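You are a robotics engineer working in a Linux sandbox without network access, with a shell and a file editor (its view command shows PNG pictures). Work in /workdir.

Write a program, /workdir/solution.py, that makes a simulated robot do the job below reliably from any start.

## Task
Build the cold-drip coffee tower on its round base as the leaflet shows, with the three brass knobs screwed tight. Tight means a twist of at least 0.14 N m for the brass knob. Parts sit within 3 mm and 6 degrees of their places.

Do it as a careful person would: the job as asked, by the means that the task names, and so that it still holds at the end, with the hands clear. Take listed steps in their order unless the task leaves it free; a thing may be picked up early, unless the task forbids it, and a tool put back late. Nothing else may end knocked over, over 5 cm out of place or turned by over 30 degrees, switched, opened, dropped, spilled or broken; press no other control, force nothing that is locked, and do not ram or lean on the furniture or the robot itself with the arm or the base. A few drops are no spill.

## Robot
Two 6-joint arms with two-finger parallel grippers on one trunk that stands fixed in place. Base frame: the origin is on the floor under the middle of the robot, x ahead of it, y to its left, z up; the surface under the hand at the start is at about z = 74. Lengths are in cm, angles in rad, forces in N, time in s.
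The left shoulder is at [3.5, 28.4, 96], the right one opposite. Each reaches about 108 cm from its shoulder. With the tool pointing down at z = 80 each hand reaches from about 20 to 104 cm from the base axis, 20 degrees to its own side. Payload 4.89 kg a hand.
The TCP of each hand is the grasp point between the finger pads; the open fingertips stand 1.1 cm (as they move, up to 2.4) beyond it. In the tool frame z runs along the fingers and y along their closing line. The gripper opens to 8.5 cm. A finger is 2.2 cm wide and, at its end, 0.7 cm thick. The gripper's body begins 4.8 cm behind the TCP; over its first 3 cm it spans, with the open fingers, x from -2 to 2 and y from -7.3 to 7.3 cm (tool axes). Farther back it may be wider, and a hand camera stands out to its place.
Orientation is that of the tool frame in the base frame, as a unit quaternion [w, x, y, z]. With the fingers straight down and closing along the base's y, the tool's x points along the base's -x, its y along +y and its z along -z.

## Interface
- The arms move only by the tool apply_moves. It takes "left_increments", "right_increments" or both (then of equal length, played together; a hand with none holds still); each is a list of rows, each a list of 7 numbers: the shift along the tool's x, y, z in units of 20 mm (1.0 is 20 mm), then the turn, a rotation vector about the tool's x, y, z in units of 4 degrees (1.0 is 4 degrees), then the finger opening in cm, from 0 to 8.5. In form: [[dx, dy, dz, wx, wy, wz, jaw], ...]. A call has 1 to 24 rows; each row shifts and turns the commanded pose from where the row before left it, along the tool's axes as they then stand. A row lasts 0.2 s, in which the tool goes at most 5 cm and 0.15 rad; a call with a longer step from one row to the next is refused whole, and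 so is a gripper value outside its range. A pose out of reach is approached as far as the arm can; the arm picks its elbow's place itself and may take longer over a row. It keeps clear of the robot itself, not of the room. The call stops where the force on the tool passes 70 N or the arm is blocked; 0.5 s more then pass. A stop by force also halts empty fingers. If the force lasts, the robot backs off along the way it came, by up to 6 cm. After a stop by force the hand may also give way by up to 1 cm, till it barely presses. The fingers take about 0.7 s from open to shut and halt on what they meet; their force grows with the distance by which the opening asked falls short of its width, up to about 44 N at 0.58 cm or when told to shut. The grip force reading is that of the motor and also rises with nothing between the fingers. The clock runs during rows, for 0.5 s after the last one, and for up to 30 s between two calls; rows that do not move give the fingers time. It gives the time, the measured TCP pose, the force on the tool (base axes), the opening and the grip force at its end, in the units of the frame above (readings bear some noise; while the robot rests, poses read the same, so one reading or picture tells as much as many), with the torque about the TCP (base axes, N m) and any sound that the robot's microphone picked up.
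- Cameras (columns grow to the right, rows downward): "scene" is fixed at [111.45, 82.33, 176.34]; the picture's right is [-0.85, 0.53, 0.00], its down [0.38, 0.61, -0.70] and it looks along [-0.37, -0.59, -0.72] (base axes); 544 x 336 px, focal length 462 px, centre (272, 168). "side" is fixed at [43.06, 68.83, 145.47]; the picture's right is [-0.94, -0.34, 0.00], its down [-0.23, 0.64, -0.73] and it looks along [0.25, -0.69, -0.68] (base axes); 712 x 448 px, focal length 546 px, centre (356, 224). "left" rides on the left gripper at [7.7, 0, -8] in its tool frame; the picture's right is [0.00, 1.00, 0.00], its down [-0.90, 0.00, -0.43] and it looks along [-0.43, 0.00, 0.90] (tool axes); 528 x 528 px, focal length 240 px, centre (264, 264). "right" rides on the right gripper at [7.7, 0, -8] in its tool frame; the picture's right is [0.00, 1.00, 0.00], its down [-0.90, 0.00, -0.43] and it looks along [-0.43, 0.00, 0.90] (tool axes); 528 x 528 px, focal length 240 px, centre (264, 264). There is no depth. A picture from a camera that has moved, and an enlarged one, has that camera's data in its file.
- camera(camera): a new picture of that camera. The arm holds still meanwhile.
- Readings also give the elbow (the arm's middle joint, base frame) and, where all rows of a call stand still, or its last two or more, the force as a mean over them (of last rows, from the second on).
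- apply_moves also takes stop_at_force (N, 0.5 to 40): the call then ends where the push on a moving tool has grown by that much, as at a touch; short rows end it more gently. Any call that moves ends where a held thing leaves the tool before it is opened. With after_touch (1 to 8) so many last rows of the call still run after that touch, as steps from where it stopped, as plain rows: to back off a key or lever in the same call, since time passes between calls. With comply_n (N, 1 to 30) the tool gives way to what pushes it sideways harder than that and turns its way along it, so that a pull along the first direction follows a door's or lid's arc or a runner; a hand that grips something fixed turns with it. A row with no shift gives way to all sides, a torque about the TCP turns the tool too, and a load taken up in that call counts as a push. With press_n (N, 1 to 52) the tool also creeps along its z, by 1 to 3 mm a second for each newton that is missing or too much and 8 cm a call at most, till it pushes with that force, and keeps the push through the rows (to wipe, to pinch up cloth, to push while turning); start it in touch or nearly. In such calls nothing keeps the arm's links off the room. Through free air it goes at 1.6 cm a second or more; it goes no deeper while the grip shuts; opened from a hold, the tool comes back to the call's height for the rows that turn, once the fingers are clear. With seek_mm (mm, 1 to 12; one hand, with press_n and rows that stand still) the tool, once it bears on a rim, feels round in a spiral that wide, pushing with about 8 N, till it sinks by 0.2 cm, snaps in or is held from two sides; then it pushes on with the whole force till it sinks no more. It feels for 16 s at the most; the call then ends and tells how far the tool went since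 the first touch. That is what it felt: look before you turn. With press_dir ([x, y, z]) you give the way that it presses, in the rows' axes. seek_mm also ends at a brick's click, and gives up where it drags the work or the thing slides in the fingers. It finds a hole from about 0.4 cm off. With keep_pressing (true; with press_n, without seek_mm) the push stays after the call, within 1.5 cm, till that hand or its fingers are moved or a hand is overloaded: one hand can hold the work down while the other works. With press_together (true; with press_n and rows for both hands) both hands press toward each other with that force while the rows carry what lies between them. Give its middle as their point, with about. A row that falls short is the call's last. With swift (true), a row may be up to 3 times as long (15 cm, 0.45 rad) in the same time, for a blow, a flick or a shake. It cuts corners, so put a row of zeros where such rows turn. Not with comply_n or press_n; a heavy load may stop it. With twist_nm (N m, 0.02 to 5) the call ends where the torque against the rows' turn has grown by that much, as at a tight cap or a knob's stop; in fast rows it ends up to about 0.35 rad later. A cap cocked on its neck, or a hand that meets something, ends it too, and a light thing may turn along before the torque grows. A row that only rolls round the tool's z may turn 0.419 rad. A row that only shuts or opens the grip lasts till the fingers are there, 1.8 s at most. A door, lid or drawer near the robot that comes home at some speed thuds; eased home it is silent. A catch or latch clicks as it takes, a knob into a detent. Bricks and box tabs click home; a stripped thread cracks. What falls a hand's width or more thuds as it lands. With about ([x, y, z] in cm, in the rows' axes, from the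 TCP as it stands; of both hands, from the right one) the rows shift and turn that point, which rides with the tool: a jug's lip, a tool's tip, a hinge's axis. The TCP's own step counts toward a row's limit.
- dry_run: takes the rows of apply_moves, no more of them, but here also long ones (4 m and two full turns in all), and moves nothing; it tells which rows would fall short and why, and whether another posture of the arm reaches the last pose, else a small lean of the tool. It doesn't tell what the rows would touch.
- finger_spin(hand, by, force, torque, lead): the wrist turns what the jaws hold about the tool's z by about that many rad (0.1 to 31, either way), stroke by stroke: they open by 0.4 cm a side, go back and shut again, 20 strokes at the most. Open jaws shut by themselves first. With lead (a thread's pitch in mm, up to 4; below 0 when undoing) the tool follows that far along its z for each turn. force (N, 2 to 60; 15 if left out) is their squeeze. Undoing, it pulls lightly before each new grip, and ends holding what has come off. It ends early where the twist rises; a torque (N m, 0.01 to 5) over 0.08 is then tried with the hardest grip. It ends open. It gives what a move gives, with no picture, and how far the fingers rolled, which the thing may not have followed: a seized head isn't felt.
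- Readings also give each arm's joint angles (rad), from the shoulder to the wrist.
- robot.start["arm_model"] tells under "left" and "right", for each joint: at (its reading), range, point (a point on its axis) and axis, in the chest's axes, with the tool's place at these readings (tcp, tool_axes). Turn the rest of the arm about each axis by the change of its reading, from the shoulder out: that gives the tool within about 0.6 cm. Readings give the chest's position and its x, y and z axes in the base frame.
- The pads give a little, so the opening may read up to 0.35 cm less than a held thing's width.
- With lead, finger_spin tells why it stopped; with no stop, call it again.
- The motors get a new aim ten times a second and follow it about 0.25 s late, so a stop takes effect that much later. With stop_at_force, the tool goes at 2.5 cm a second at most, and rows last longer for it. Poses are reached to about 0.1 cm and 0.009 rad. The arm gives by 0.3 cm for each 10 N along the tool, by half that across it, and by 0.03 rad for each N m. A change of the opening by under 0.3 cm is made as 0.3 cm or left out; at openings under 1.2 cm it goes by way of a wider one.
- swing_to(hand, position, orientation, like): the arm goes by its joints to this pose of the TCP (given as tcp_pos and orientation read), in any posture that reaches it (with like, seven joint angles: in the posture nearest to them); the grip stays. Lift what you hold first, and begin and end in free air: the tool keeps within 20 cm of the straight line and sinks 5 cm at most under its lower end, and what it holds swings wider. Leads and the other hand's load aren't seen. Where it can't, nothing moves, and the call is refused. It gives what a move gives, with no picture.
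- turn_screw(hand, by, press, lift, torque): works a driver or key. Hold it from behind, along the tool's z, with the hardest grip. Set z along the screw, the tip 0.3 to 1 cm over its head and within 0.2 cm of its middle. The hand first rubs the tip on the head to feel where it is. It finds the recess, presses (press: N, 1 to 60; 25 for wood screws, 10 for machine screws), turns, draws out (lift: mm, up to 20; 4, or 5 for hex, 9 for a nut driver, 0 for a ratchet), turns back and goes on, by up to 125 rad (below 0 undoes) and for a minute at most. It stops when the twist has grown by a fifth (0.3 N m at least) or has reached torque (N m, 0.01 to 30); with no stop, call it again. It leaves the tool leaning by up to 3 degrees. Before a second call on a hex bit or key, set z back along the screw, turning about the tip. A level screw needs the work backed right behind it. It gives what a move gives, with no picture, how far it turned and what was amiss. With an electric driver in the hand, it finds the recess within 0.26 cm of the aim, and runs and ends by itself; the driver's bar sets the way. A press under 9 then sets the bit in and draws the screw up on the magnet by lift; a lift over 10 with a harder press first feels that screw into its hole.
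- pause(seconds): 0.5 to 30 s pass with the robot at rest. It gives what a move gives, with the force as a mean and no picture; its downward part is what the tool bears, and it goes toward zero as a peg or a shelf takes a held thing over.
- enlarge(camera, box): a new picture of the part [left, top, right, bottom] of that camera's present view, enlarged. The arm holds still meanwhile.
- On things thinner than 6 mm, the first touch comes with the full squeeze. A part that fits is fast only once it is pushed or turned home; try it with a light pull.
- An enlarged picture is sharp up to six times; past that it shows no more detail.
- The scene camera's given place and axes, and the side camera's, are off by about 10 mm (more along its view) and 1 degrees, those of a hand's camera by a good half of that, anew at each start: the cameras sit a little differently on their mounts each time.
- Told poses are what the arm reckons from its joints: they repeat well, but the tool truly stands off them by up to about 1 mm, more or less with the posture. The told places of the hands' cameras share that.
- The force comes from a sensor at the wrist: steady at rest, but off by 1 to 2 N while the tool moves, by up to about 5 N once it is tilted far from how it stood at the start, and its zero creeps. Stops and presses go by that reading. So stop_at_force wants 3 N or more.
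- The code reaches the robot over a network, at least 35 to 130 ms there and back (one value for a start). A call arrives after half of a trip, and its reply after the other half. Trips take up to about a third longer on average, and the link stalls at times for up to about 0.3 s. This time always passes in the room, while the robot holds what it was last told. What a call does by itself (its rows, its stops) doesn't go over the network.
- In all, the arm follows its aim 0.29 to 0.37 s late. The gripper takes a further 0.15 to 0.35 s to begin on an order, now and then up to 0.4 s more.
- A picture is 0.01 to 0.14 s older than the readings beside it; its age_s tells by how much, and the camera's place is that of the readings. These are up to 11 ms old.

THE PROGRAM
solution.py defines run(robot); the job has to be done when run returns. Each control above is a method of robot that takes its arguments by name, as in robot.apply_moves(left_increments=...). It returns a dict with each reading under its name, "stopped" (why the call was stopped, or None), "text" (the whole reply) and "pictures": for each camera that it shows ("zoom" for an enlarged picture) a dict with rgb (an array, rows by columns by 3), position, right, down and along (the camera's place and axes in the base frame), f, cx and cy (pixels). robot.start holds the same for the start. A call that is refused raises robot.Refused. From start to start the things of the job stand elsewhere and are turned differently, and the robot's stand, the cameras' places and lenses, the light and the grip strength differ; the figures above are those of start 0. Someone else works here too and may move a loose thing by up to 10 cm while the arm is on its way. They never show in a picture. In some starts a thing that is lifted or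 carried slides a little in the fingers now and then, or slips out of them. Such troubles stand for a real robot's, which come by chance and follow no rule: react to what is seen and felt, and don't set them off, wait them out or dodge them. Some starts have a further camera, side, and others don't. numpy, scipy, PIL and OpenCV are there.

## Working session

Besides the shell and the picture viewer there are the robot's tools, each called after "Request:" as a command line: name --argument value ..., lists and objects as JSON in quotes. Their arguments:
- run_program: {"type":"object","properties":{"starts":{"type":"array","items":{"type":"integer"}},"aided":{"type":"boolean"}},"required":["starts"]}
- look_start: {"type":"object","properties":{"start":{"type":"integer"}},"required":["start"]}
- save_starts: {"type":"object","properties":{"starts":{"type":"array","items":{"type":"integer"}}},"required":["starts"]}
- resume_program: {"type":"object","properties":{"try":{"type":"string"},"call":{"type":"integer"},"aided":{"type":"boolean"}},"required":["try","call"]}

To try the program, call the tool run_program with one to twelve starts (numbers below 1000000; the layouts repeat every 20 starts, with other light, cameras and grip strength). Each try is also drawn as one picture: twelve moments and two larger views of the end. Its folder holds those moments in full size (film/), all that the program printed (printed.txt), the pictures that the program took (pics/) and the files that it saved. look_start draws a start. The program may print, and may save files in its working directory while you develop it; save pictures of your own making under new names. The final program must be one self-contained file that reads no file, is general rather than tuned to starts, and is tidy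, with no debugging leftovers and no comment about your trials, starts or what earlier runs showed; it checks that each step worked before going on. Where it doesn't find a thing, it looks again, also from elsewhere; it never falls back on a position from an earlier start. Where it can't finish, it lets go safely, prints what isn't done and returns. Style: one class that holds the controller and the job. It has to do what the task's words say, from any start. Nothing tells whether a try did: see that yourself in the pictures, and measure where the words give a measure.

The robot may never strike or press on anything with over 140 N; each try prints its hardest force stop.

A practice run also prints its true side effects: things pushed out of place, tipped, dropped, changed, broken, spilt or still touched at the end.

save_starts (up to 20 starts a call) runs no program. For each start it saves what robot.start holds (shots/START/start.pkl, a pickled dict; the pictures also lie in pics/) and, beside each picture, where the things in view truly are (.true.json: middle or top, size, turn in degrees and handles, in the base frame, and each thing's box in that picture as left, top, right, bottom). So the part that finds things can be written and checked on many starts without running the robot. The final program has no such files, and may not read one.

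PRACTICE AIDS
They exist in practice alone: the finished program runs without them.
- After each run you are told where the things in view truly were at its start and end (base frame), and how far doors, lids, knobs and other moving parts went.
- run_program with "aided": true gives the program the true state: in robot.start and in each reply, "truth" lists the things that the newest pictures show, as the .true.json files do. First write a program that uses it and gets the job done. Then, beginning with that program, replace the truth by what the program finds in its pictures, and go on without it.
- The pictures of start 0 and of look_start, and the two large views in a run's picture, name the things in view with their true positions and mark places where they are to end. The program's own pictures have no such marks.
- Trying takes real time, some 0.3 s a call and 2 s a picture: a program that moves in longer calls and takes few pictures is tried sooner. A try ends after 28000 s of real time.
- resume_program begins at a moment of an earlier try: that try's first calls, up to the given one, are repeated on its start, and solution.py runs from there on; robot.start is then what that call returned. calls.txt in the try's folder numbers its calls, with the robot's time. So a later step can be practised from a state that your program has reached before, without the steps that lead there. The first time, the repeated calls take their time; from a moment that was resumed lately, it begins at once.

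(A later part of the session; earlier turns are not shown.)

Request:
run_program --starts '[409,411,417,418,419,420,421,422,423,424,425,426]'

```text
start 409: the program ran to its end; ended at 1015 s after 535 calls; force stops 0; side effects: none; picture: runs/029_start409/film.png
truly, at the start (base frame, cm): tower base middle [68.4, 7.6, 75.2], turned -92.0 degrees; long post middle [63.3, 37.6, 83.2], turned -93.0 degrees; long post middle [62.9, 31.6, 83.2], turned -93.0 degrees; long post middle [62.6, 25.6, 83.2], turned -93.0 degrees; short post middle [57.3, 38.0, 82.4], turned -93.0 degrees; short post middle [56.9, 32.0, 82.4], turned -93.0 degrees; short post middle [56.6, 26.0, 82.4], turned -93.0 degrees; middle shelf middle [76.6, 43.4, 74.7], turned -91.0 degrees; top shelf middle [85.7, -20.9, 76.3], turned 81.0 degrees; cork coaster middle [87.2, -6.9, 74.6], turned 0.0 degrees; drip carafe middle [67.8, -8.1, 77.6], turned -83.0 degrees; funnel lid middle [53.6, -15.0, 74.9], turned -127.0 degrees; brew cylinder middle [57.6, -45.4, 78.3], turned 9.0 degrees; coffee basket middle [66.1, -40.1, 77.3], turned -18.0 degrees; shower disk middle [51.1, -26.3, 74.8], turned 172.0 degrees; water flask middle [59.4, -25.9, 79.0], turned -28.0 degrees
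truly, at the end (base frame, cm): tower base middle [68.4, 7.6, 75.2], turned -92.0 degrees; long post middle [63.3, 37.6, 83.2], turned -93.0 degrees; long post middle [62.9, 31.6, 83.2], turned -93.0 degrees; long post middle [62.6, 25.6, 83.2], turned -93.0 degrees; short post middle [57.3, 38.0, 82.4], turned -93.0 degrees; short post middle [56.9, 32.0, 82.4], turned -93.0 degrees; short post middle [56.6, 26.0, 82.4], turned -93.0 degrees; middle shelf middle [76.6, 43.4, 74.7], turned -91.0 degrees; top shelf middle [85.7, -20.9, 76.3], turned 81.0 degrees; cork coaster middle [68.3, 7.6, 76.6], turned -22.0 degrees; drip carafe middle [64.0, -14.2, 77.6], turned -39.0 degrees; funnel lid middle [53.6, -15.0, 74.9], turned -127.0 degrees; brew cylinder middle [57.6, -45.4, 78.3], turned 9.0 degrees; coffee basket middle [66.1, -40.1, 77.3], turned -18.0 degrees; shower disk middle [51.1, -26.3, 74.8], turned 172.0 degrees; water flask middle [59.4, -25.9, 79.0], turned -28.0 degrees

start 411: the program ran to its end; ended at 1533 s after 888 calls; force stops 0; side effects: none; picture: runs/029_start411/film.png
truly, at the start (base frame, cm): tower base middle [68.8, -0.2, 75.2], turned 94.0 degrees; long post middle [54.0, 27.5, 83.2], turned -83.0 degrees; long post middle [54.6, 21.6, 83.2], turned -83.0 degrees; long post middle [55.3, 15.6, 83.2], turned -83.0 degrees; short post middle [48.0, 26.8, 82.4], turned -83.0 degrees; short post middle [48.7, 20.9, 82.4], turned -83.0 degrees; short post middle [49.4, 14.9, 82.4], turned -83.0 degrees; middle shelf middle [76.2, 30.5, 76.0], turned -90.0 degrees; top shelf middle [87.0, -27.9, 75.9], turned 163.0 degrees; cork coaster middle [85.9, 17.3, 74.6], turned 109.0 degrees; drip carafe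 middle [71.2, -14.0, 77.6], turned -175.0 degrees; funnel lid middle [51.0, -20.4, 74.9], turned 166.0 degrees; brew cylinder middle [72.7, -51.8, 78.3], turned -71.0 degrees; coffee basket middle [55.3, -10.3, 77.3], turned -43.0 degrees; shower disk middle [63.4, -45.3, 74.8], turned 51.0 degrees; water flask middle [61.7, -30.3, 79.0], turned 79.0 degrees
truly, at the end (base frame, cm): tower base middle [68.8, -0.2, 75.2], turned 94.0 degrees; long post middle [72.2, -5.4, 82.6], turned -147.0 degrees; long post middle [62.6, -0.6, 82.6], turned 3.0 degrees; long post middle [71.6, 5.3, 82.6], turned -25.0 degrees; short post middle [75.0, 0.1, 95.7], turned -1.0 degrees; short post middle [66.0, -5.8, 95.7], turned -31.0 degrees; short post middle [65.4, 5.0, 95.7], turned -60.0 degrees; middle shelf middle [68.8, -0.2, 89.6], turned -87.0 degrees; top shelf middle [68.8, -0.2, 100.5], turned 153.0 degrees; cork coaster middle [68.8, -0.2, 76.6], turned 113.0 degrees; drip carafe middle [68.9, -0.3, 80.8], turned -171.0 degrees; funnel lid middle [68.9, -0.3, 84.7], turned 129.0 degrees; brew cylinder middle [68.8, -0.3, 91.0], turned -48.0 degrees; coffee basket middle [68.8, -0.2, 93.1], turned -19.0 degrees; water flask middle [68.9, -0.2, 104.0], turned 102.0 degrees; valve stem middle [68.9, -0.1, 105.9], turned -96.0 degrees

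start 417: the program ran to its end; ended at 1721 s after 986 calls; force stops 0; side effects: none; picture: runs/029_start417/film.png
truly, at the start (base frame, cm): tower base middle [68.0, -2.9, 75.2], turned -92.0 degrees; long post middle [58.6, 27.9, 83.2], turned -99.0 degrees; long post middle [57.6, 22.0, 83.2], turned -99.0 degrees; long post middle [56.7, 16.0, 83.2], turned -99.0 degrees; short post middle [52.6, 28.8, 82.4], turned -99.0 degrees; short post middle [51.7, 22.9, 82.4], turned -99.0 degrees; short post middle [50.8, 17.0, 82.4], turned -99.0 degrees; middle shelf middle [83.4, 26.1, 76.1], turned -95.0 degrees; top shelf middle [82.3, -22.7, 76.0], turned 178.0 degrees; cork coaster middle [88.9, 9.0, 74.6], turned -172.0 degrees; drip carafe middle [84.3, -1.2, 77.6], turned -58.0 degrees; funnel lid middle [62.1, -32.3, 74.9], turned 22.0 degrees; brew cylinder middle [62.2, -20.8, 78.3], turned 53.0 degrees; coffee basket middle [52.4, -36.1, 77.3], turned -7.0 degrees; shower disk middle [75.3, -38.0, 74.8], turned -164.0 degrees; water flask middle [53.8, -53.0, 79.0], turned 101.0 degrees
truly, at the end (base frame, cm): tower base middle [68.0, -2.9, 75.2], turned -92.0 degrees; long post middle [65.1, 2.6, 82.6], turned -152.0 degrees; long post middle [64.7, -8.1, 82.6], turned -123.0 degrees; long post middle [74.2, -3.2, 82.6], turned -1.0 degrees; short post middle [70.8, -8.4, 95.7], turned -157.0 degrees; short post middle [61.8, -2.6, 95.7], turned -7.0 degrees; short post middle [71.3, 2.3, 95.7], turned -36.0 degrees; middle shelf middle [68.0, -2.9, 89.6], turned -93.0 degrees; top shelf middle [68.0, -2.9, 100.5], turned -153.0 degrees; cork coaster middle [68.0, -3.0, 76.6], turned 166.0 degrees; drip carafe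 middle [68.0, -3.0, 80.8], turned -60.0 degrees; brew cylinder middle [68.0, -2.9, 91.0], turned 51.0 degrees; coffee basket middle [67.9, -2.9, 93.1], turned 11.0 degrees; shower disk middle [67.9, -2.9, 96.6], turned -149.0 degrees; water flask middle [68.0, -2.9, 104.0], turned 131.0 degrees; valve stem middle [68.0, -2.9, 105.9], turned -122.0 degrees

start 418: the program ran to its end; ended at 1375 s after 749 calls; force stops 0; side effects: none; picture: runs/029_start418/film.png
truly, at the start (base frame, cm): tower base middle [73.3, -3.1, 75.2], turned -81.0 degrees; long post middle [59.1, 27.1, 83.2], turned -80.0 degrees; long post middle [60.1, 21.2, 83.2], turned -80.0 degrees; long post middle [61.2, 15.3, 83.2], turned -80.0 degrees; short post middle [53.1, 26.0, 82.4], turned -80.0 degrees; short post middle [54.2, 20.1, 82.4], turned -80.0 degrees; short post middle [55.3, 14.2, 82.4], turned -80.0 degrees; middle shelf middle [79.3, 23.3, 76.3], turned 8.0 degrees; top shelf middle [83.1, -23.5, 76.2], turned -175.0 degrees; cork coaster middle [87.5, 7.9, 74.6], turned -98.0 degrees; drip carafe middle [74.2, -39.9, 77.6], turned 0.0 degrees; funnel lid middle [58.0, -23.8, 74.9], turned 37.0 degrees; brew cylinder middle [66.7, -20.2, 78.3], turned -175.0 degrees; coffee basket middle [56.4, -10.1, 77.3], turned 170.0 degrees; shower disk middle [68.2, -32.1, 74.8], turned 5.0 degrees; water flask middle [63.3, -57.6, 79.0], turned 20.0 degrees
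truly, at the end (base frame, cm): tower base middle [73.3, -3.1, 75.2], turned -81.0 degrees; long post middle [71.1, -8.9, 82.6], turned -112.0 degrees; long post middle [69.4, 1.7, 82.6], turned -51.0 degrees; long post middle [79.4, -2.1, 82.6], turned 10.0 degrees; short post middle [77.2, -7.9, 95.7], turned -145.0 degrees; short post middle [67.2, -4.0, 95.7], turned 5.0 degrees; short post middle [75.5, 2.7, 95.7], turned -25.0 degrees; middle shelf middle [73.3, -3.1, 89.6], turned -21.0 degrees; top shelf middle [73.3, -3.1, 100.5], turned -141.0 degrees; cork coaster middle [73.3, -3.1, 76.6], turned -110.0 degrees; drip carafe middle [73.3, -3.0, 80.8], turned 29.0 degrees; funnel lid middle [73.4, -3.0, 84.7], turned 46.0 degrees; brew cylinder middle [73.2, -3.0, 91.0], turned -166.0 degrees; coffee basket middle [73.2, -3.1, 93.1], turned 179.0 degrees; shower disk middle [73.3, -3.1, 96.6], turned 34.0 degrees; water flask middle [73.3, -3.1, 104.0], turned 69.0 degrees

start 419: the program ran to its end; ended at 342 s after 270 calls; force stops 0; side effects: dt funnel is still touched; picture: runs/029_start419/film.png
truly, at the start (base frame, cm): tower base middle [67.1, 0.1, 75.2], turned -101.0 degrees; long post middle [64.3, 34.4, 83.2], turned -81.0 degrees; long post middle [65.2, 28.5, 83.2], turned -81.0 degrees; long post middle [66.1, 22.5, 83.2], turned -81.0 degrees; short post middle [58.3, 33.4, 82.4], turned -81.0 degrees; short post middle [59.3, 27.5, 82.4], turned -81.0 degrees; short post middle [60.2, 21.6, 82.4], turned -81.0 degrees; middle shelf middle [86.1, 25.7, 76.0], turned -174.0 degrees; top shelf middle [75.6, -25.2, 76.3], turned 37.0 degrees; cork coaster middle [85.2, -5.5, 74.6], turned 68.0 degrees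; drip carafe middle [83.9, 5.6, 77.6], turned 76.0 degrees; funnel lid middle [59.2, -17.0, 74.9], turned -18.0 degrees; brew cylinder middle [49.4, -24.5, 78.3], turned 60.0 degrees; coffee basket middle [51.9, -12.9, 77.3], turned -8.0 degrees; shower disk middle [52.8, -47.1, 74.8], turned 145.0 degrees; water flask middle [48.6, -33.9, 79.0], turned 44.0 degrees
truly, at the end (base frame, cm): tower base middle [67.1, 0.1, 75.2], turned -101.0 degrees; long post middle [64.3, 34.4, 83.2], turned -81.0 degrees; long post middle [65.2, 28.5, 83.2], turned -81.0 degrees; long post middle [66.1, 22.5, 83.2], turned -81.0 degrees; short post middle [58.3, 33.4, 82.4], turned -81.0 degrees; short post middle [59.3, 27.5, 82.4], turned -81.0 degrees; short post middle [60.2, 21.6, 82.4], turned -81.0 degrees; middle shelf middle [86.1, 25.7, 76.0], turned -174.0 degrees; top shelf middle [75.6, -25.2, 76.3], turned 37.0 degrees; cork coaster middle [67.1, 0.1, 76.6], turned 77.0 degrees; drip carafe middle [67.2, -0.1, 80.8], turned 66.0 degrees; funnel lid middle [67.4, 0.2, 85.4], turned 11.0 degrees; brew cylinder middle [49.4, -24.5, 78.3], turned 60.0 degrees; coffee basket middle [51.9, -12.9, 77.3], turned -8.0 degrees; shower disk middle [52.8, -47.1, 74.8], turned 145.0 degrees; water flask middle [48.6, -33.9, 79.0], turned 44.0 degrees
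ended: too many catches

start 420: the program ran to its end; ended at 2548 s after 1224 calls; force stops 0; side effects: none; picture: runs/029_start420/film.png
truly, at the start (base frame, cm): tower base middle [72.4, -3.4, 75.2], turned -90.0 degrees; long post middle [65.2, 27.7, 83.2], turned -112.0 degrees; long post middle [62.9, 22.1, 83.2], turned -112.0 degrees; long post middle [60.7, 16.5, 83.2], turned -112.0 degrees; short post middle [59.6, 29.9, 82.4], turned -112.0 degrees; short post middle [57.3, 24.4, 82.4], turned -112.0 degrees; short post middle [55.1, 18.8, 82.4], turned -112.0 degrees; middle shelf middle [87.1, 33.2, 75.7], turned 97.0 degrees; top shelf middle [84.6, -24.0, 75.9], turned -5.0 degrees; cork coaster middle [86.2, 7.4, 74.6], turned 102.0 degrees; drip carafe middle [64.7, -21.1, 77.6], turned 172.0 degrees; funnel lid middle [56.3, -18.1, 74.9], turned 104.0 degrees; brew cylinder middle [63.7, -29.2, 78.3], turned 171.0 degrees; coffee basket middle [65.5, -48.7, 77.3], turned 64.0 degrees; shower disk middle [56.4, -45.4, 74.8], turned 114.0 degrees; water flask middle [88.2, -38.7, 79.0], turned 33.0 degrees
truly, at the end (base frame, cm): tower base middle [72.4, -3.4, 75.2], turned -90.0 degrees; long post middle [78.6, -3.3, 82.7], turned 180.0 degrees; long post middle [69.3, 2.0, 82.7], turned 120.0 degrees; long post middle [69.3, -8.8, 82.7], turned -120.0 degrees; short post middle [75.5, 2.0, 95.7], turned 146.0 degrees; short post middle [66.2, -3.4, 95.8], turned 176.0 degrees; short post middle [75.5, -8.7, 95.7], turned -154.0 degrees; middle shelf middle [72.4, -3.4, 89.6], turned 90.0 degrees; top shelf middle [72.4, -3.4, 100.5], turned -30.0 degrees; cork coaster middle [72.4, -3.4, 76.6], turned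 103.0 degrees; drip carafe middle [72.5, -3.3, 80.8], turned 152.0 degrees; funnel lid middle [72.5, -3.3, 84.7], turned 105.0 degrees; brew cylinder middle [72.3, -3.3, 91.0], turned -169.0 degrees; coffee basket middle [72.4, -3.2, 93.1], turned 80.0 degrees; shower disk middle [72.3, -3.3, 96.6], turned 134.0 degrees; water flask middle [72.4, -3.4, 104.0], turned 52.0 degrees

start 421: the program ran to its end; ended at 5320 s after 2293 calls; force stops 0; side effects: none; picture: runs/029_start421/film.png
truly, at the start (base frame, cm): tower base middle [66.4, -1.9, 75.2], turned -103.0 degrees; long post middle [63.7, 31.9, 83.2], turned -102.0 degrees; long post middle [62.4, 26.1, 83.2], turned -102.0 degrees; long post middle [61.2, 20.2, 83.2], turned -102.0 degrees; short post middle [57.8, 33.2, 82.4], turned -102.0 degrees; short post middle [56.6, 27.3, 82.4], turned -102.0 degrees; short post middle [55.3, 21.5, 82.4], turned -102.0 degrees; middle shelf middle [76.2, 26.2, 76.3], turned -105.0 degrees; top shelf middle [75.2, -30.1, 76.0], turned -104.0 degrees; cork coaster middle [83.5, 6.0, 74.6], turned -46.0 degrees; drip carafe middle [51.9, -2.8, 77.6], turned -94.0 degrees; funnel lid middle [45.3, -11.2, 74.9], turned 49.0 degrees; brew cylinder middle [52.3, -24.9, 78.3], turned 99.0 degrees; coffee basket middle [43.0, -23.5, 77.3], turned -117.0 degrees; shower disk middle [62.3, -40.9, 74.8], turned 44.0 degrees; water flask middle [47.6, -33.0, 79.0], turned 163.0 degrees
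truly, at the end (base frame, cm): tower base middle [66.4, -1.9, 75.2], turned -103.0 degrees; long post middle [63.7, 31.9, 83.2], turned -102.0 degrees; long post middle [65.4, 3.8, 82.8], turned 106.0 degrees; long post middle [62.9, -6.7, 82.8], turned -133.0 degrees; short post middle [57.8, 33.2, 82.4], turned -102.0 degrees; short post middle [56.6, 27.3, 82.4], turned -102.0 degrees; short post middle [73.0, -3.4, 81.9], turned -103.0 degrees; middle shelf middle [67.9, -2.4, 89.1], turned -163.0 degrees; top shelf middle [89.8, -46.8, 74.7], turned -110.0 degrees; cork coaster middle [66.4, -1.9, 76.6], turned -39.0 degrees; drip carafe middle [66.4, -1.9, 80.8], turned -67.0 degrees; funnel lid middle [66.4, -1.9, 84.7], turned 76.0 degrees; brew cylinder middle [52.3, -24.9, 78.3], turned 99.0 degrees; coffee basket middle [43.0, -23.5, 77.3], turned -117.0 degrees; shower disk middle [62.3, -40.9, 74.8], turned 44.0 degrees; water flask middle [47.6, -33.0, 79.0], turned 163.0 degrees

start 422: the program ran to its end; ended at 1733 s after 1062 calls; force stops 0; side effects: none; picture: runs/029_start422/film.png
truly, at the start (base frame, cm): tower base middle [67.5, 10.7, 75.2], turned -81.0 degrees; long post middle [59.3, 38.9, 83.2], turned -78.0 degrees; long post middle [60.5, 33.0, 83.2], turned -78.0 degrees; long post middle [61.8, 27.2, 83.2], turned -78.0 degrees; short post middle [53.4, 37.7, 82.4], turned -78.0 degrees; short post middle [54.7, 31.8, 82.4], turned -78.0 degrees; short post middle [55.9, 25.9, 82.4], turned -78.0 degrees; middle shelf middle [77.5, 42.7, 75.8], turned -86.0 degrees; top shelf middle [90.6, -18.7, 76.1], turned -53.0 degrees; cork coaster middle [85.3, -0.9, 74.6], turned 132.0 degrees; drip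 carafe middle [54.3, 0.7, 77.6], turned 6.0 degrees; funnel lid middle [54.8, -7.7, 74.9], turned -138.0 degrees; brew cylinder middle [70.9, -6.7, 78.3], turned 9.0 degrees; coffee basket middle [58.2, -36.4, 77.3], turned -127.0 degrees; shower disk middle [62.1, -15.8, 74.8], turned 26.0 degrees; water flask middle [67.8, -34.3, 79.0], turned -39.0 degrees
truly, at the end (base frame, cm): tower base middle [67.5, 10.7, 75.2], turned -81.0 degrees; long post middle [65.3, 4.9, 82.6], turned -111.0 degrees; long post middle [63.6, 15.5, 82.6], turned -51.0 degrees; long post middle [73.6, 11.6, 82.6], turned 10.0 degrees; short post middle [71.4, 5.8, 95.7], turned -55.0 degrees; short post middle [61.4, 9.7, 95.7], turned 5.0 degrees; short post middle [69.8, 16.5, 95.7], turned -25.0 degrees; middle shelf middle [67.5, 10.7, 89.6], turned -81.0 degrees; top shelf middle [67.5, 10.7, 100.5], turned -21.0 degrees; cork coaster middle [67.5, 10.7, 76.6], turned 141.0 degrees; drip carafe middle [67.5, 10.8, 80.8], turned 15.0 degrees; funnel lid middle [67.6, 10.7, 84.7], turned -129.0 degrees; brew cylinder middle [67.6, 10.7, 91.0], turned 17.0 degrees; coffee basket middle [67.6, 10.7, 93.1], turned -93.0 degrees; shower disk middle [67.6, 10.8, 96.6], turned 22.0 degrees; water flask middle [67.5, 10.7, 104.0], turned -10.0 degrees

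start 423: the program ran to its end; ended at 1402 s after 760 calls; force stops 0; side effects: none; picture: runs/029_start423/film.png
truly, at the start (base frame, cm): tower base middle [72.3, -2.2, 75.2], turned -75.0 degrees; long post middle [61.4, 26.9, 83.2], turned -80.0 degrees; long post middle [62.4, 21.0, 83.2], turned -80.0 degrees; long post middle [63.5, 15.1, 83.2], turned -80.0 degrees; short post middle [55.5, 25.9, 82.4], turned -80.0 degrees; short post middle [56.5, 20.0, 82.4], turned -80.0 degrees; short post middle [57.6, 14.1, 82.4], turned -80.0 degrees; middle shelf middle [79.5, 31.2, 75.9], turned -180.0 degrees; top shelf middle [86.1, -22.7, 76.3], turned 115.0 degrees; cork coaster middle [91.6, 7.6, 74.6], turned -132.0 degrees; drip carafe middle [70.4, -20.1, 77.6], turned -67.0 degrees; funnel lid middle [71.5, -36.1, 74.9], turned -136.0 degrees; brew cylinder middle [61.8, -23.8, 78.3], turned -128.0 degrees; coffee basket middle [61.3, -37.8, 77.3], turned -162.0 degrees; shower disk middle [80.9, -50.7, 74.8], turned -22.0 degrees; water flask middle [89.1, -41.0, 79.0], turned 49.0 degrees
truly, at the end (base frame, cm): tower base middle [72.3, -2.2, 75.2], turned -75.0 degrees; long post middle [70.7, -8.2, 82.6], turned -105.0 degrees; long post middle [68.0, 2.1, 82.6], turned -45.0 degrees; long post middle [78.3, -0.6, 82.6], turned 15.0 degrees; short post middle [76.7, -6.6, 95.7], turned -139.0 degrees; short post middle [66.3, -3.8, 95.7], turned 11.0 degrees; short post middle [73.9, 3.8, 95.7], turned -19.0 degrees; middle shelf middle [72.3, -2.2, 89.6], turned 165.0 degrees; top shelf middle [72.3, -2.2, 100.5], turned 105.0 degrees; cork coaster middle [72.3, -2.3, 76.6], turned -137.0 degrees; drip carafe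 middle [72.4, -2.2, 80.8], turned -72.0 degrees; funnel lid middle [72.4, -2.2, 84.7], turned -121.0 degrees; brew cylinder middle [72.4, -2.2, 91.0], turned -133.0 degrees; coffee basket middle [72.4, -2.1, 93.1], turned -147.0 degrees; water flask middle [72.4, -2.3, 104.0], turned 63.0 degrees; valve stem middle [72.3, -2.2, 105.9], turned -105.0 degrees

start 424: the program ran to its end; ended at 1530 s after 844 calls; force stops 0; side effects: none; picture: runs/029_start424/film.png
truly, at the start (base frame, cm): tower base middle [71.9, 17.1, 75.2], turned -76.0 degrees; long post middle [56.8, 45.6, 83.2], turned -76.0 degrees; long post middle [58.2, 39.7, 83.2], turned -76.0 degrees; long post middle [59.7, 33.9, 83.2], turned -76.0 degrees; short post middle [51.0, 44.1, 82.4], turned -76.0 degrees; short post middle [52.4, 38.3, 82.4], turned -76.0 degrees; short post middle [53.8, 32.5, 82.4], turned -76.0 degrees; middle shelf middle [75.0, 51.0, 75.8], turned -14.0 degrees; top shelf middle [88.5, -5.9, 76.3], turned -99.0 degrees; cork coaster middle [69.4, 32.3, 74.6], turned -79.0 degrees; drip carafe middle [62.3, -3.3, 77.6], turned -90.0 degrees; funnel lid middle [59.2, 7.0, 74.9], turned -97.0 degrees; brew cylinder middle [82.0, -34.6, 78.3], turned -115.0 degrees; coffee basket middle [60.1, -11.9, 77.3], turned -76.0 degrees; shower disk middle [80.5, -25.5, 74.8], turned -62.0 degrees; water flask middle [66.6, -18.1, 79.0], turned 173.0 degrees
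truly, at the end (base frame, cm): tower base middle [71.9, 17.1, 75.2], turned -76.0 degrees; long post middle [70.2, 11.1, 82.6], turned -107.0 degrees; long post middle [67.6, 21.5, 82.6], turned -46.0 degrees; long post middle [77.9, 18.6, 82.6], turned 16.0 degrees; short post middle [76.2, 12.6, 95.7], turned -50.0 degrees; short post middle [65.9, 15.6, 95.7], turned 10.0 degrees; short post middle [73.6, 23.1, 95.7], turned -20.0 degrees; middle shelf middle [71.9, 17.1, 89.6], turned -16.0 degrees; top shelf middle [71.9, 17.1, 100.5], turned -136.0 degrees; cork coaster middle [71.9, 17.0, 76.6], turned -124.0 degrees; drip carafe middle [71.8, 17.1, 80.8], turned -76.0 degrees; funnel lid middle [71.8, 17.1, 84.7], turned -112.0 degrees; brew cylinder middle [71.9, 17.0, 91.0], turned -81.0 degrees; coffee basket middle [71.9, 17.1, 93.1], turned -41.0 degrees; shower disk middle [71.9, 17.1, 96.6], turned -28.0 degrees; water flask middle [71.8, 17.1, 104.0], turned -173.0 degrees

start 425: the program ran to its end; ended at 1432 s after 900 calls; force stops 0; side effects: none; picture: runs/029_start425/film.png
truly, at the start (base frame, cm): tower base middle [58.2, -3.7, 75.2], turned -104.0 degrees; long post middle [53.7, 28.7, 83.2], turned -88.0 degrees; long post middle [53.9, 22.7, 83.2], turned -88.0 degrees; long post middle [54.2, 16.7, 83.2], turned -88.0 degrees; short post middle [47.7, 28.5, 82.4], turned -88.0 degrees; short post middle [47.9, 22.5, 82.4], turned -88.0 degrees; short post middle [48.2, 16.5, 82.4], turned -88.0 degrees; middle shelf middle [75.7, 20.5, 76.2], turned 118.0 degrees; top shelf middle [77.5, -26.4, 75.9], turned -97.0 degrees; cork coaster middle [81.5, -5.5, 74.6], turned 53.0 degrees; drip carafe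 middle [64.5, -41.9, 77.6], turned -119.0 degrees; funnel lid middle [49.1, -18.9, 74.9], turned -109.0 degrees; brew cylinder middle [55.1, -27.8, 78.3], turned 6.0 degrees; coffee basket middle [45.7, -36.2, 77.3], turned -106.0 degrees; shower disk middle [59.7, -56.9, 74.8], turned 96.0 degrees; water flask middle [54.4, -45.0, 79.0], turned -128.0 degrees
truly, at the end (base frame, cm): tower base middle [58.2, -3.7, 75.2], turned -104.0 degrees; long post middle [64.2, -5.2, 82.6], turned -105.0 degrees; long post middle [54.0, -8.2, 82.6], turned 46.0 degrees; long post middle [56.5, 2.2, 82.6], turned -73.0 degrees; short post middle [62.6, 0.7, 95.7], turned -48.0 degrees; short post middle [59.9, -9.7, 95.7], turned -78.0 degrees; short post middle [52.2, -2.2, 95.7], turned -18.0 degrees; middle shelf middle [58.2, -3.7, 89.6], turned 136.0 degrees; top shelf middle [58.2, -3.7, 100.5], turned -44.0 degrees; cork coaster middle [58.3, -3.8, 76.6], turned 39.0 degrees; drip carafe middle [58.3, -3.7, 80.8], turned -92.0 degrees; funnel lid middle [58.2, -3.7, 84.7], turned -83.0 degrees; brew cylinder middle [58.3, -3.7, 91.0], turned 12.0 degrees; coffee basket middle [58.3, -3.7, 93.1], turned -80.0 degrees; shower disk middle [58.2, -3.7, 96.6], turned 142.0 degrees; water flask middle [58.3, -3.7, 104.0], turned -102.0 degrees

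start 426: the program ran to its end; ended at 1292 s after 780 calls; force stops 0; side effects: none; picture: runs/029_start426/film.png
truly, at the start (base frame, cm): tower base middle [68.2, -17.4, 75.2], turned -105.0 degrees; long post middle [65.9, 14.6, 83.2], turned -93.0 degrees; long post middle [65.6, 8.6, 83.2], turned -93.0 degrees; long post middle [65.3, 2.6, 83.2], turned -93.0 degrees; short post middle [59.9, 14.9, 82.4], turned -93.0 degrees; short post middle [59.6, 8.9, 82.4], turned -93.0 degrees; short post middle [59.3, 2.9, 82.4], turned -93.0 degrees; middle shelf middle [88.7, 5.3, 76.3], turned -126.0 degrees; top shelf middle [76.2, -45.6, 75.8], turned 136.0 degrees; cork coaster middle [85.2, -16.5, 74.6], turned 133.0 degrees; drip carafe middle [57.2, -32.9, 77.6], turned -102.0 degrees; funnel lid middle [48.8, -31.2, 74.9], turned -120.0 degrees; brew cylinder middle [56.1, -43.3, 78.3], turned -102.0 degrees; coffee basket middle [65.0, -63.3, 77.3], turned 168.0 degrees; shower disk middle [48.9, -40.8, 74.8], turned 76.0 degrees; water flask middle [58.1, -53.2, 79.0], turned -102.0 degrees
truly, at the end (base frame, cm): tower base middle [68.2, -17.4, 75.2], turned -105.0 degrees; long post middle [74.1, -19.0, 82.6], turned -106.0 degrees; long post middle [63.8, -21.7, 82.6], turned -45.0 degrees; long post middle [66.6, -11.4, 82.6], turned -74.0 degrees; short post middle [72.6, -13.0, 95.7], turned -139.0 degrees; short post middle [69.7, -23.4, 95.7], turned -79.0 degrees; short post middle [62.2, -15.8, 95.7], turned -19.0 degrees; middle shelf middle [68.2, -17.4, 89.6], turned -165.0 degrees; top shelf middle [68.2, -17.4, 100.5], turned -165.0 degrees; cork coaster middle [68.2, -17.5, 76.6], turned 138.0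 degrees; drip carafe middle [68.2, -17.4, 80.8], turned -97.0 degrees; funnel lid middle [68.2, -17.4, 84.7], turned -116.0 degrees; brew cylinder middle [68.2, -17.5, 91.0], turned -54.0 degrees; coffee basket middle [68.2, -17.5, 93.1], turned -148.0 degrees; shower disk middle [68.1, -17.5, 96.6], turned 101.0 degrees; water flask middle [68.1, -17.4, 104.0], turned -78.0 degrees
```

```bash
cd /workdir; cat > sm.sh <<'E'
#!/bin/bash
# summary of a run's logs
for d in /workdir/runs/$1_start*; do echo "--- $(basename $d): $(grep -ac CHECK $d/log.txt) checks; dry $(grep -ac DRY $d/log.txt); caught: $(grep -ao 'CAUGHT.*' $d/log.txt | cut -c8- | uniq -c | tr -s ' \n' ' ') $(grep -a ^calls $d/log.txt)"; grep -a "^Looking\|^Stopped\|^Not built\|Error\|^ended\|REJECTED" $d/log.txt | uniq | cut -c1-150 | head -${2:-12}; done
E
./sm.sh 029 8
```

```text
--- 029_start409: 1 checks; dry 1; caught:  calls 535 real 1647 s cpu 408
Looking again: the carafe slipped out of the fingers.
Looking again: the carafe did not stay where it was put.
Stopped: the carafe is nowhere to be seen.
Not built in: carafe, funnel, long post, long post, long post, middle shelf, brew cylinder, basket, shower disk, short post, short post, short post, t
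--- 029_start411: 20 checks; dry 0; caught:  2 long post 1 brew cylinder 4 flask lid  calls 888 real 3058 s cpu 159
Looking again: the funnel is not where it was.
--- 029_start417: 20 checks; dry 0; caught:  1 knob  calls 986 real 3234 s cpu 200
Looking again: the short post slipped out of the fingers.
Looking again: the knob slipped out of the fingers.
Looking again: the flask is not where it was.
--- 029_start418: 20 checks; dry 0; caught:  1 flask lid  calls 749 real 2810 s cpu 132
--- 029_start419: 2 checks; dry 0; caught:  17 funnel  calls 270 real 625 s cpu 39
ended: too many catches
--- 029_start420: 18 checks; dry 0; caught:  calls 1224 real 5265 s cpu 1431
Looking again: the knob slipped out of the fingers.
Looking again: the valve stem is not where it was.
Stopped: the valve stem is nowhere to be seen.
Not built in: valve stem, flask lid.
--- 029_start421: 6 checks; dry 5; caught:  calls 2293 real 9941 s cpu 4496
Looking again: the fingers did not get hold of the long post.
Looking again: the long post is not where it was.
Looking again: the fingers did not get hold of the long post.
Looking again: the long post is not where it stood.
   inspect funnel q0.20 mm[-0.02 -0.25 -0.18] lean 0.8 REJECTED
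   inspect long post q0.08 mm[-0.44 -1.88  0.55] lean 0.8 REJECTED
   inspect long post q0.11 mm[-1.52  2.09  1.3 ] lean 1.5 REJECTED
   inspect long post q0.10 mm[0.7  1.44 1.11] lean 0.4 REJECTED
--- 029_start422: 20 checks; dry 0; caught:  calls 1062 real 3272 s cpu 232
Looking again: the knob slipped out of the fingers.
Looking again: the shower disk slipped out of the fingers.
Looking again: the valve stem slipped out of the fingers.
--- 029_start423: 20 checks; dry 0; caught:  calls 760 real 2857 s cpu 128
--- 029_start424: 20 checks; dry 0; caught:  calls 844 real 3136 s cpu 145
Looking again: the funnel is not where it was.
--- 029_start425: 20 checks; dry 0; caught:  1 brew cylinder 1 knob  calls 900 real 2899 s cpu 149
Looking again: the knob is not where it was.
Looking again: the knob slipped out of the fingers.
--- 029_start426: 20 checks; dry 0; caught:  1 long post  calls 780 real 2597 s cpu 127
```

```bash
cd /workdir && wc -l src/*.py && ls runs | tail -15
```

```text
    94 src/10_head.py
   155 src/20_shapes.py
   480 src/30_vision.py
   159 src/35_strays.py
   297 src/40_hand.py
   895 src/50_builder.py
  2080 total
027_start416
027_start417
028_start414
029_start409
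029_start411
029_start417
029_start418
029_start419
029_start420
029_start421
029_start422
029_start423
029_start424
029_start425
029_start426
```

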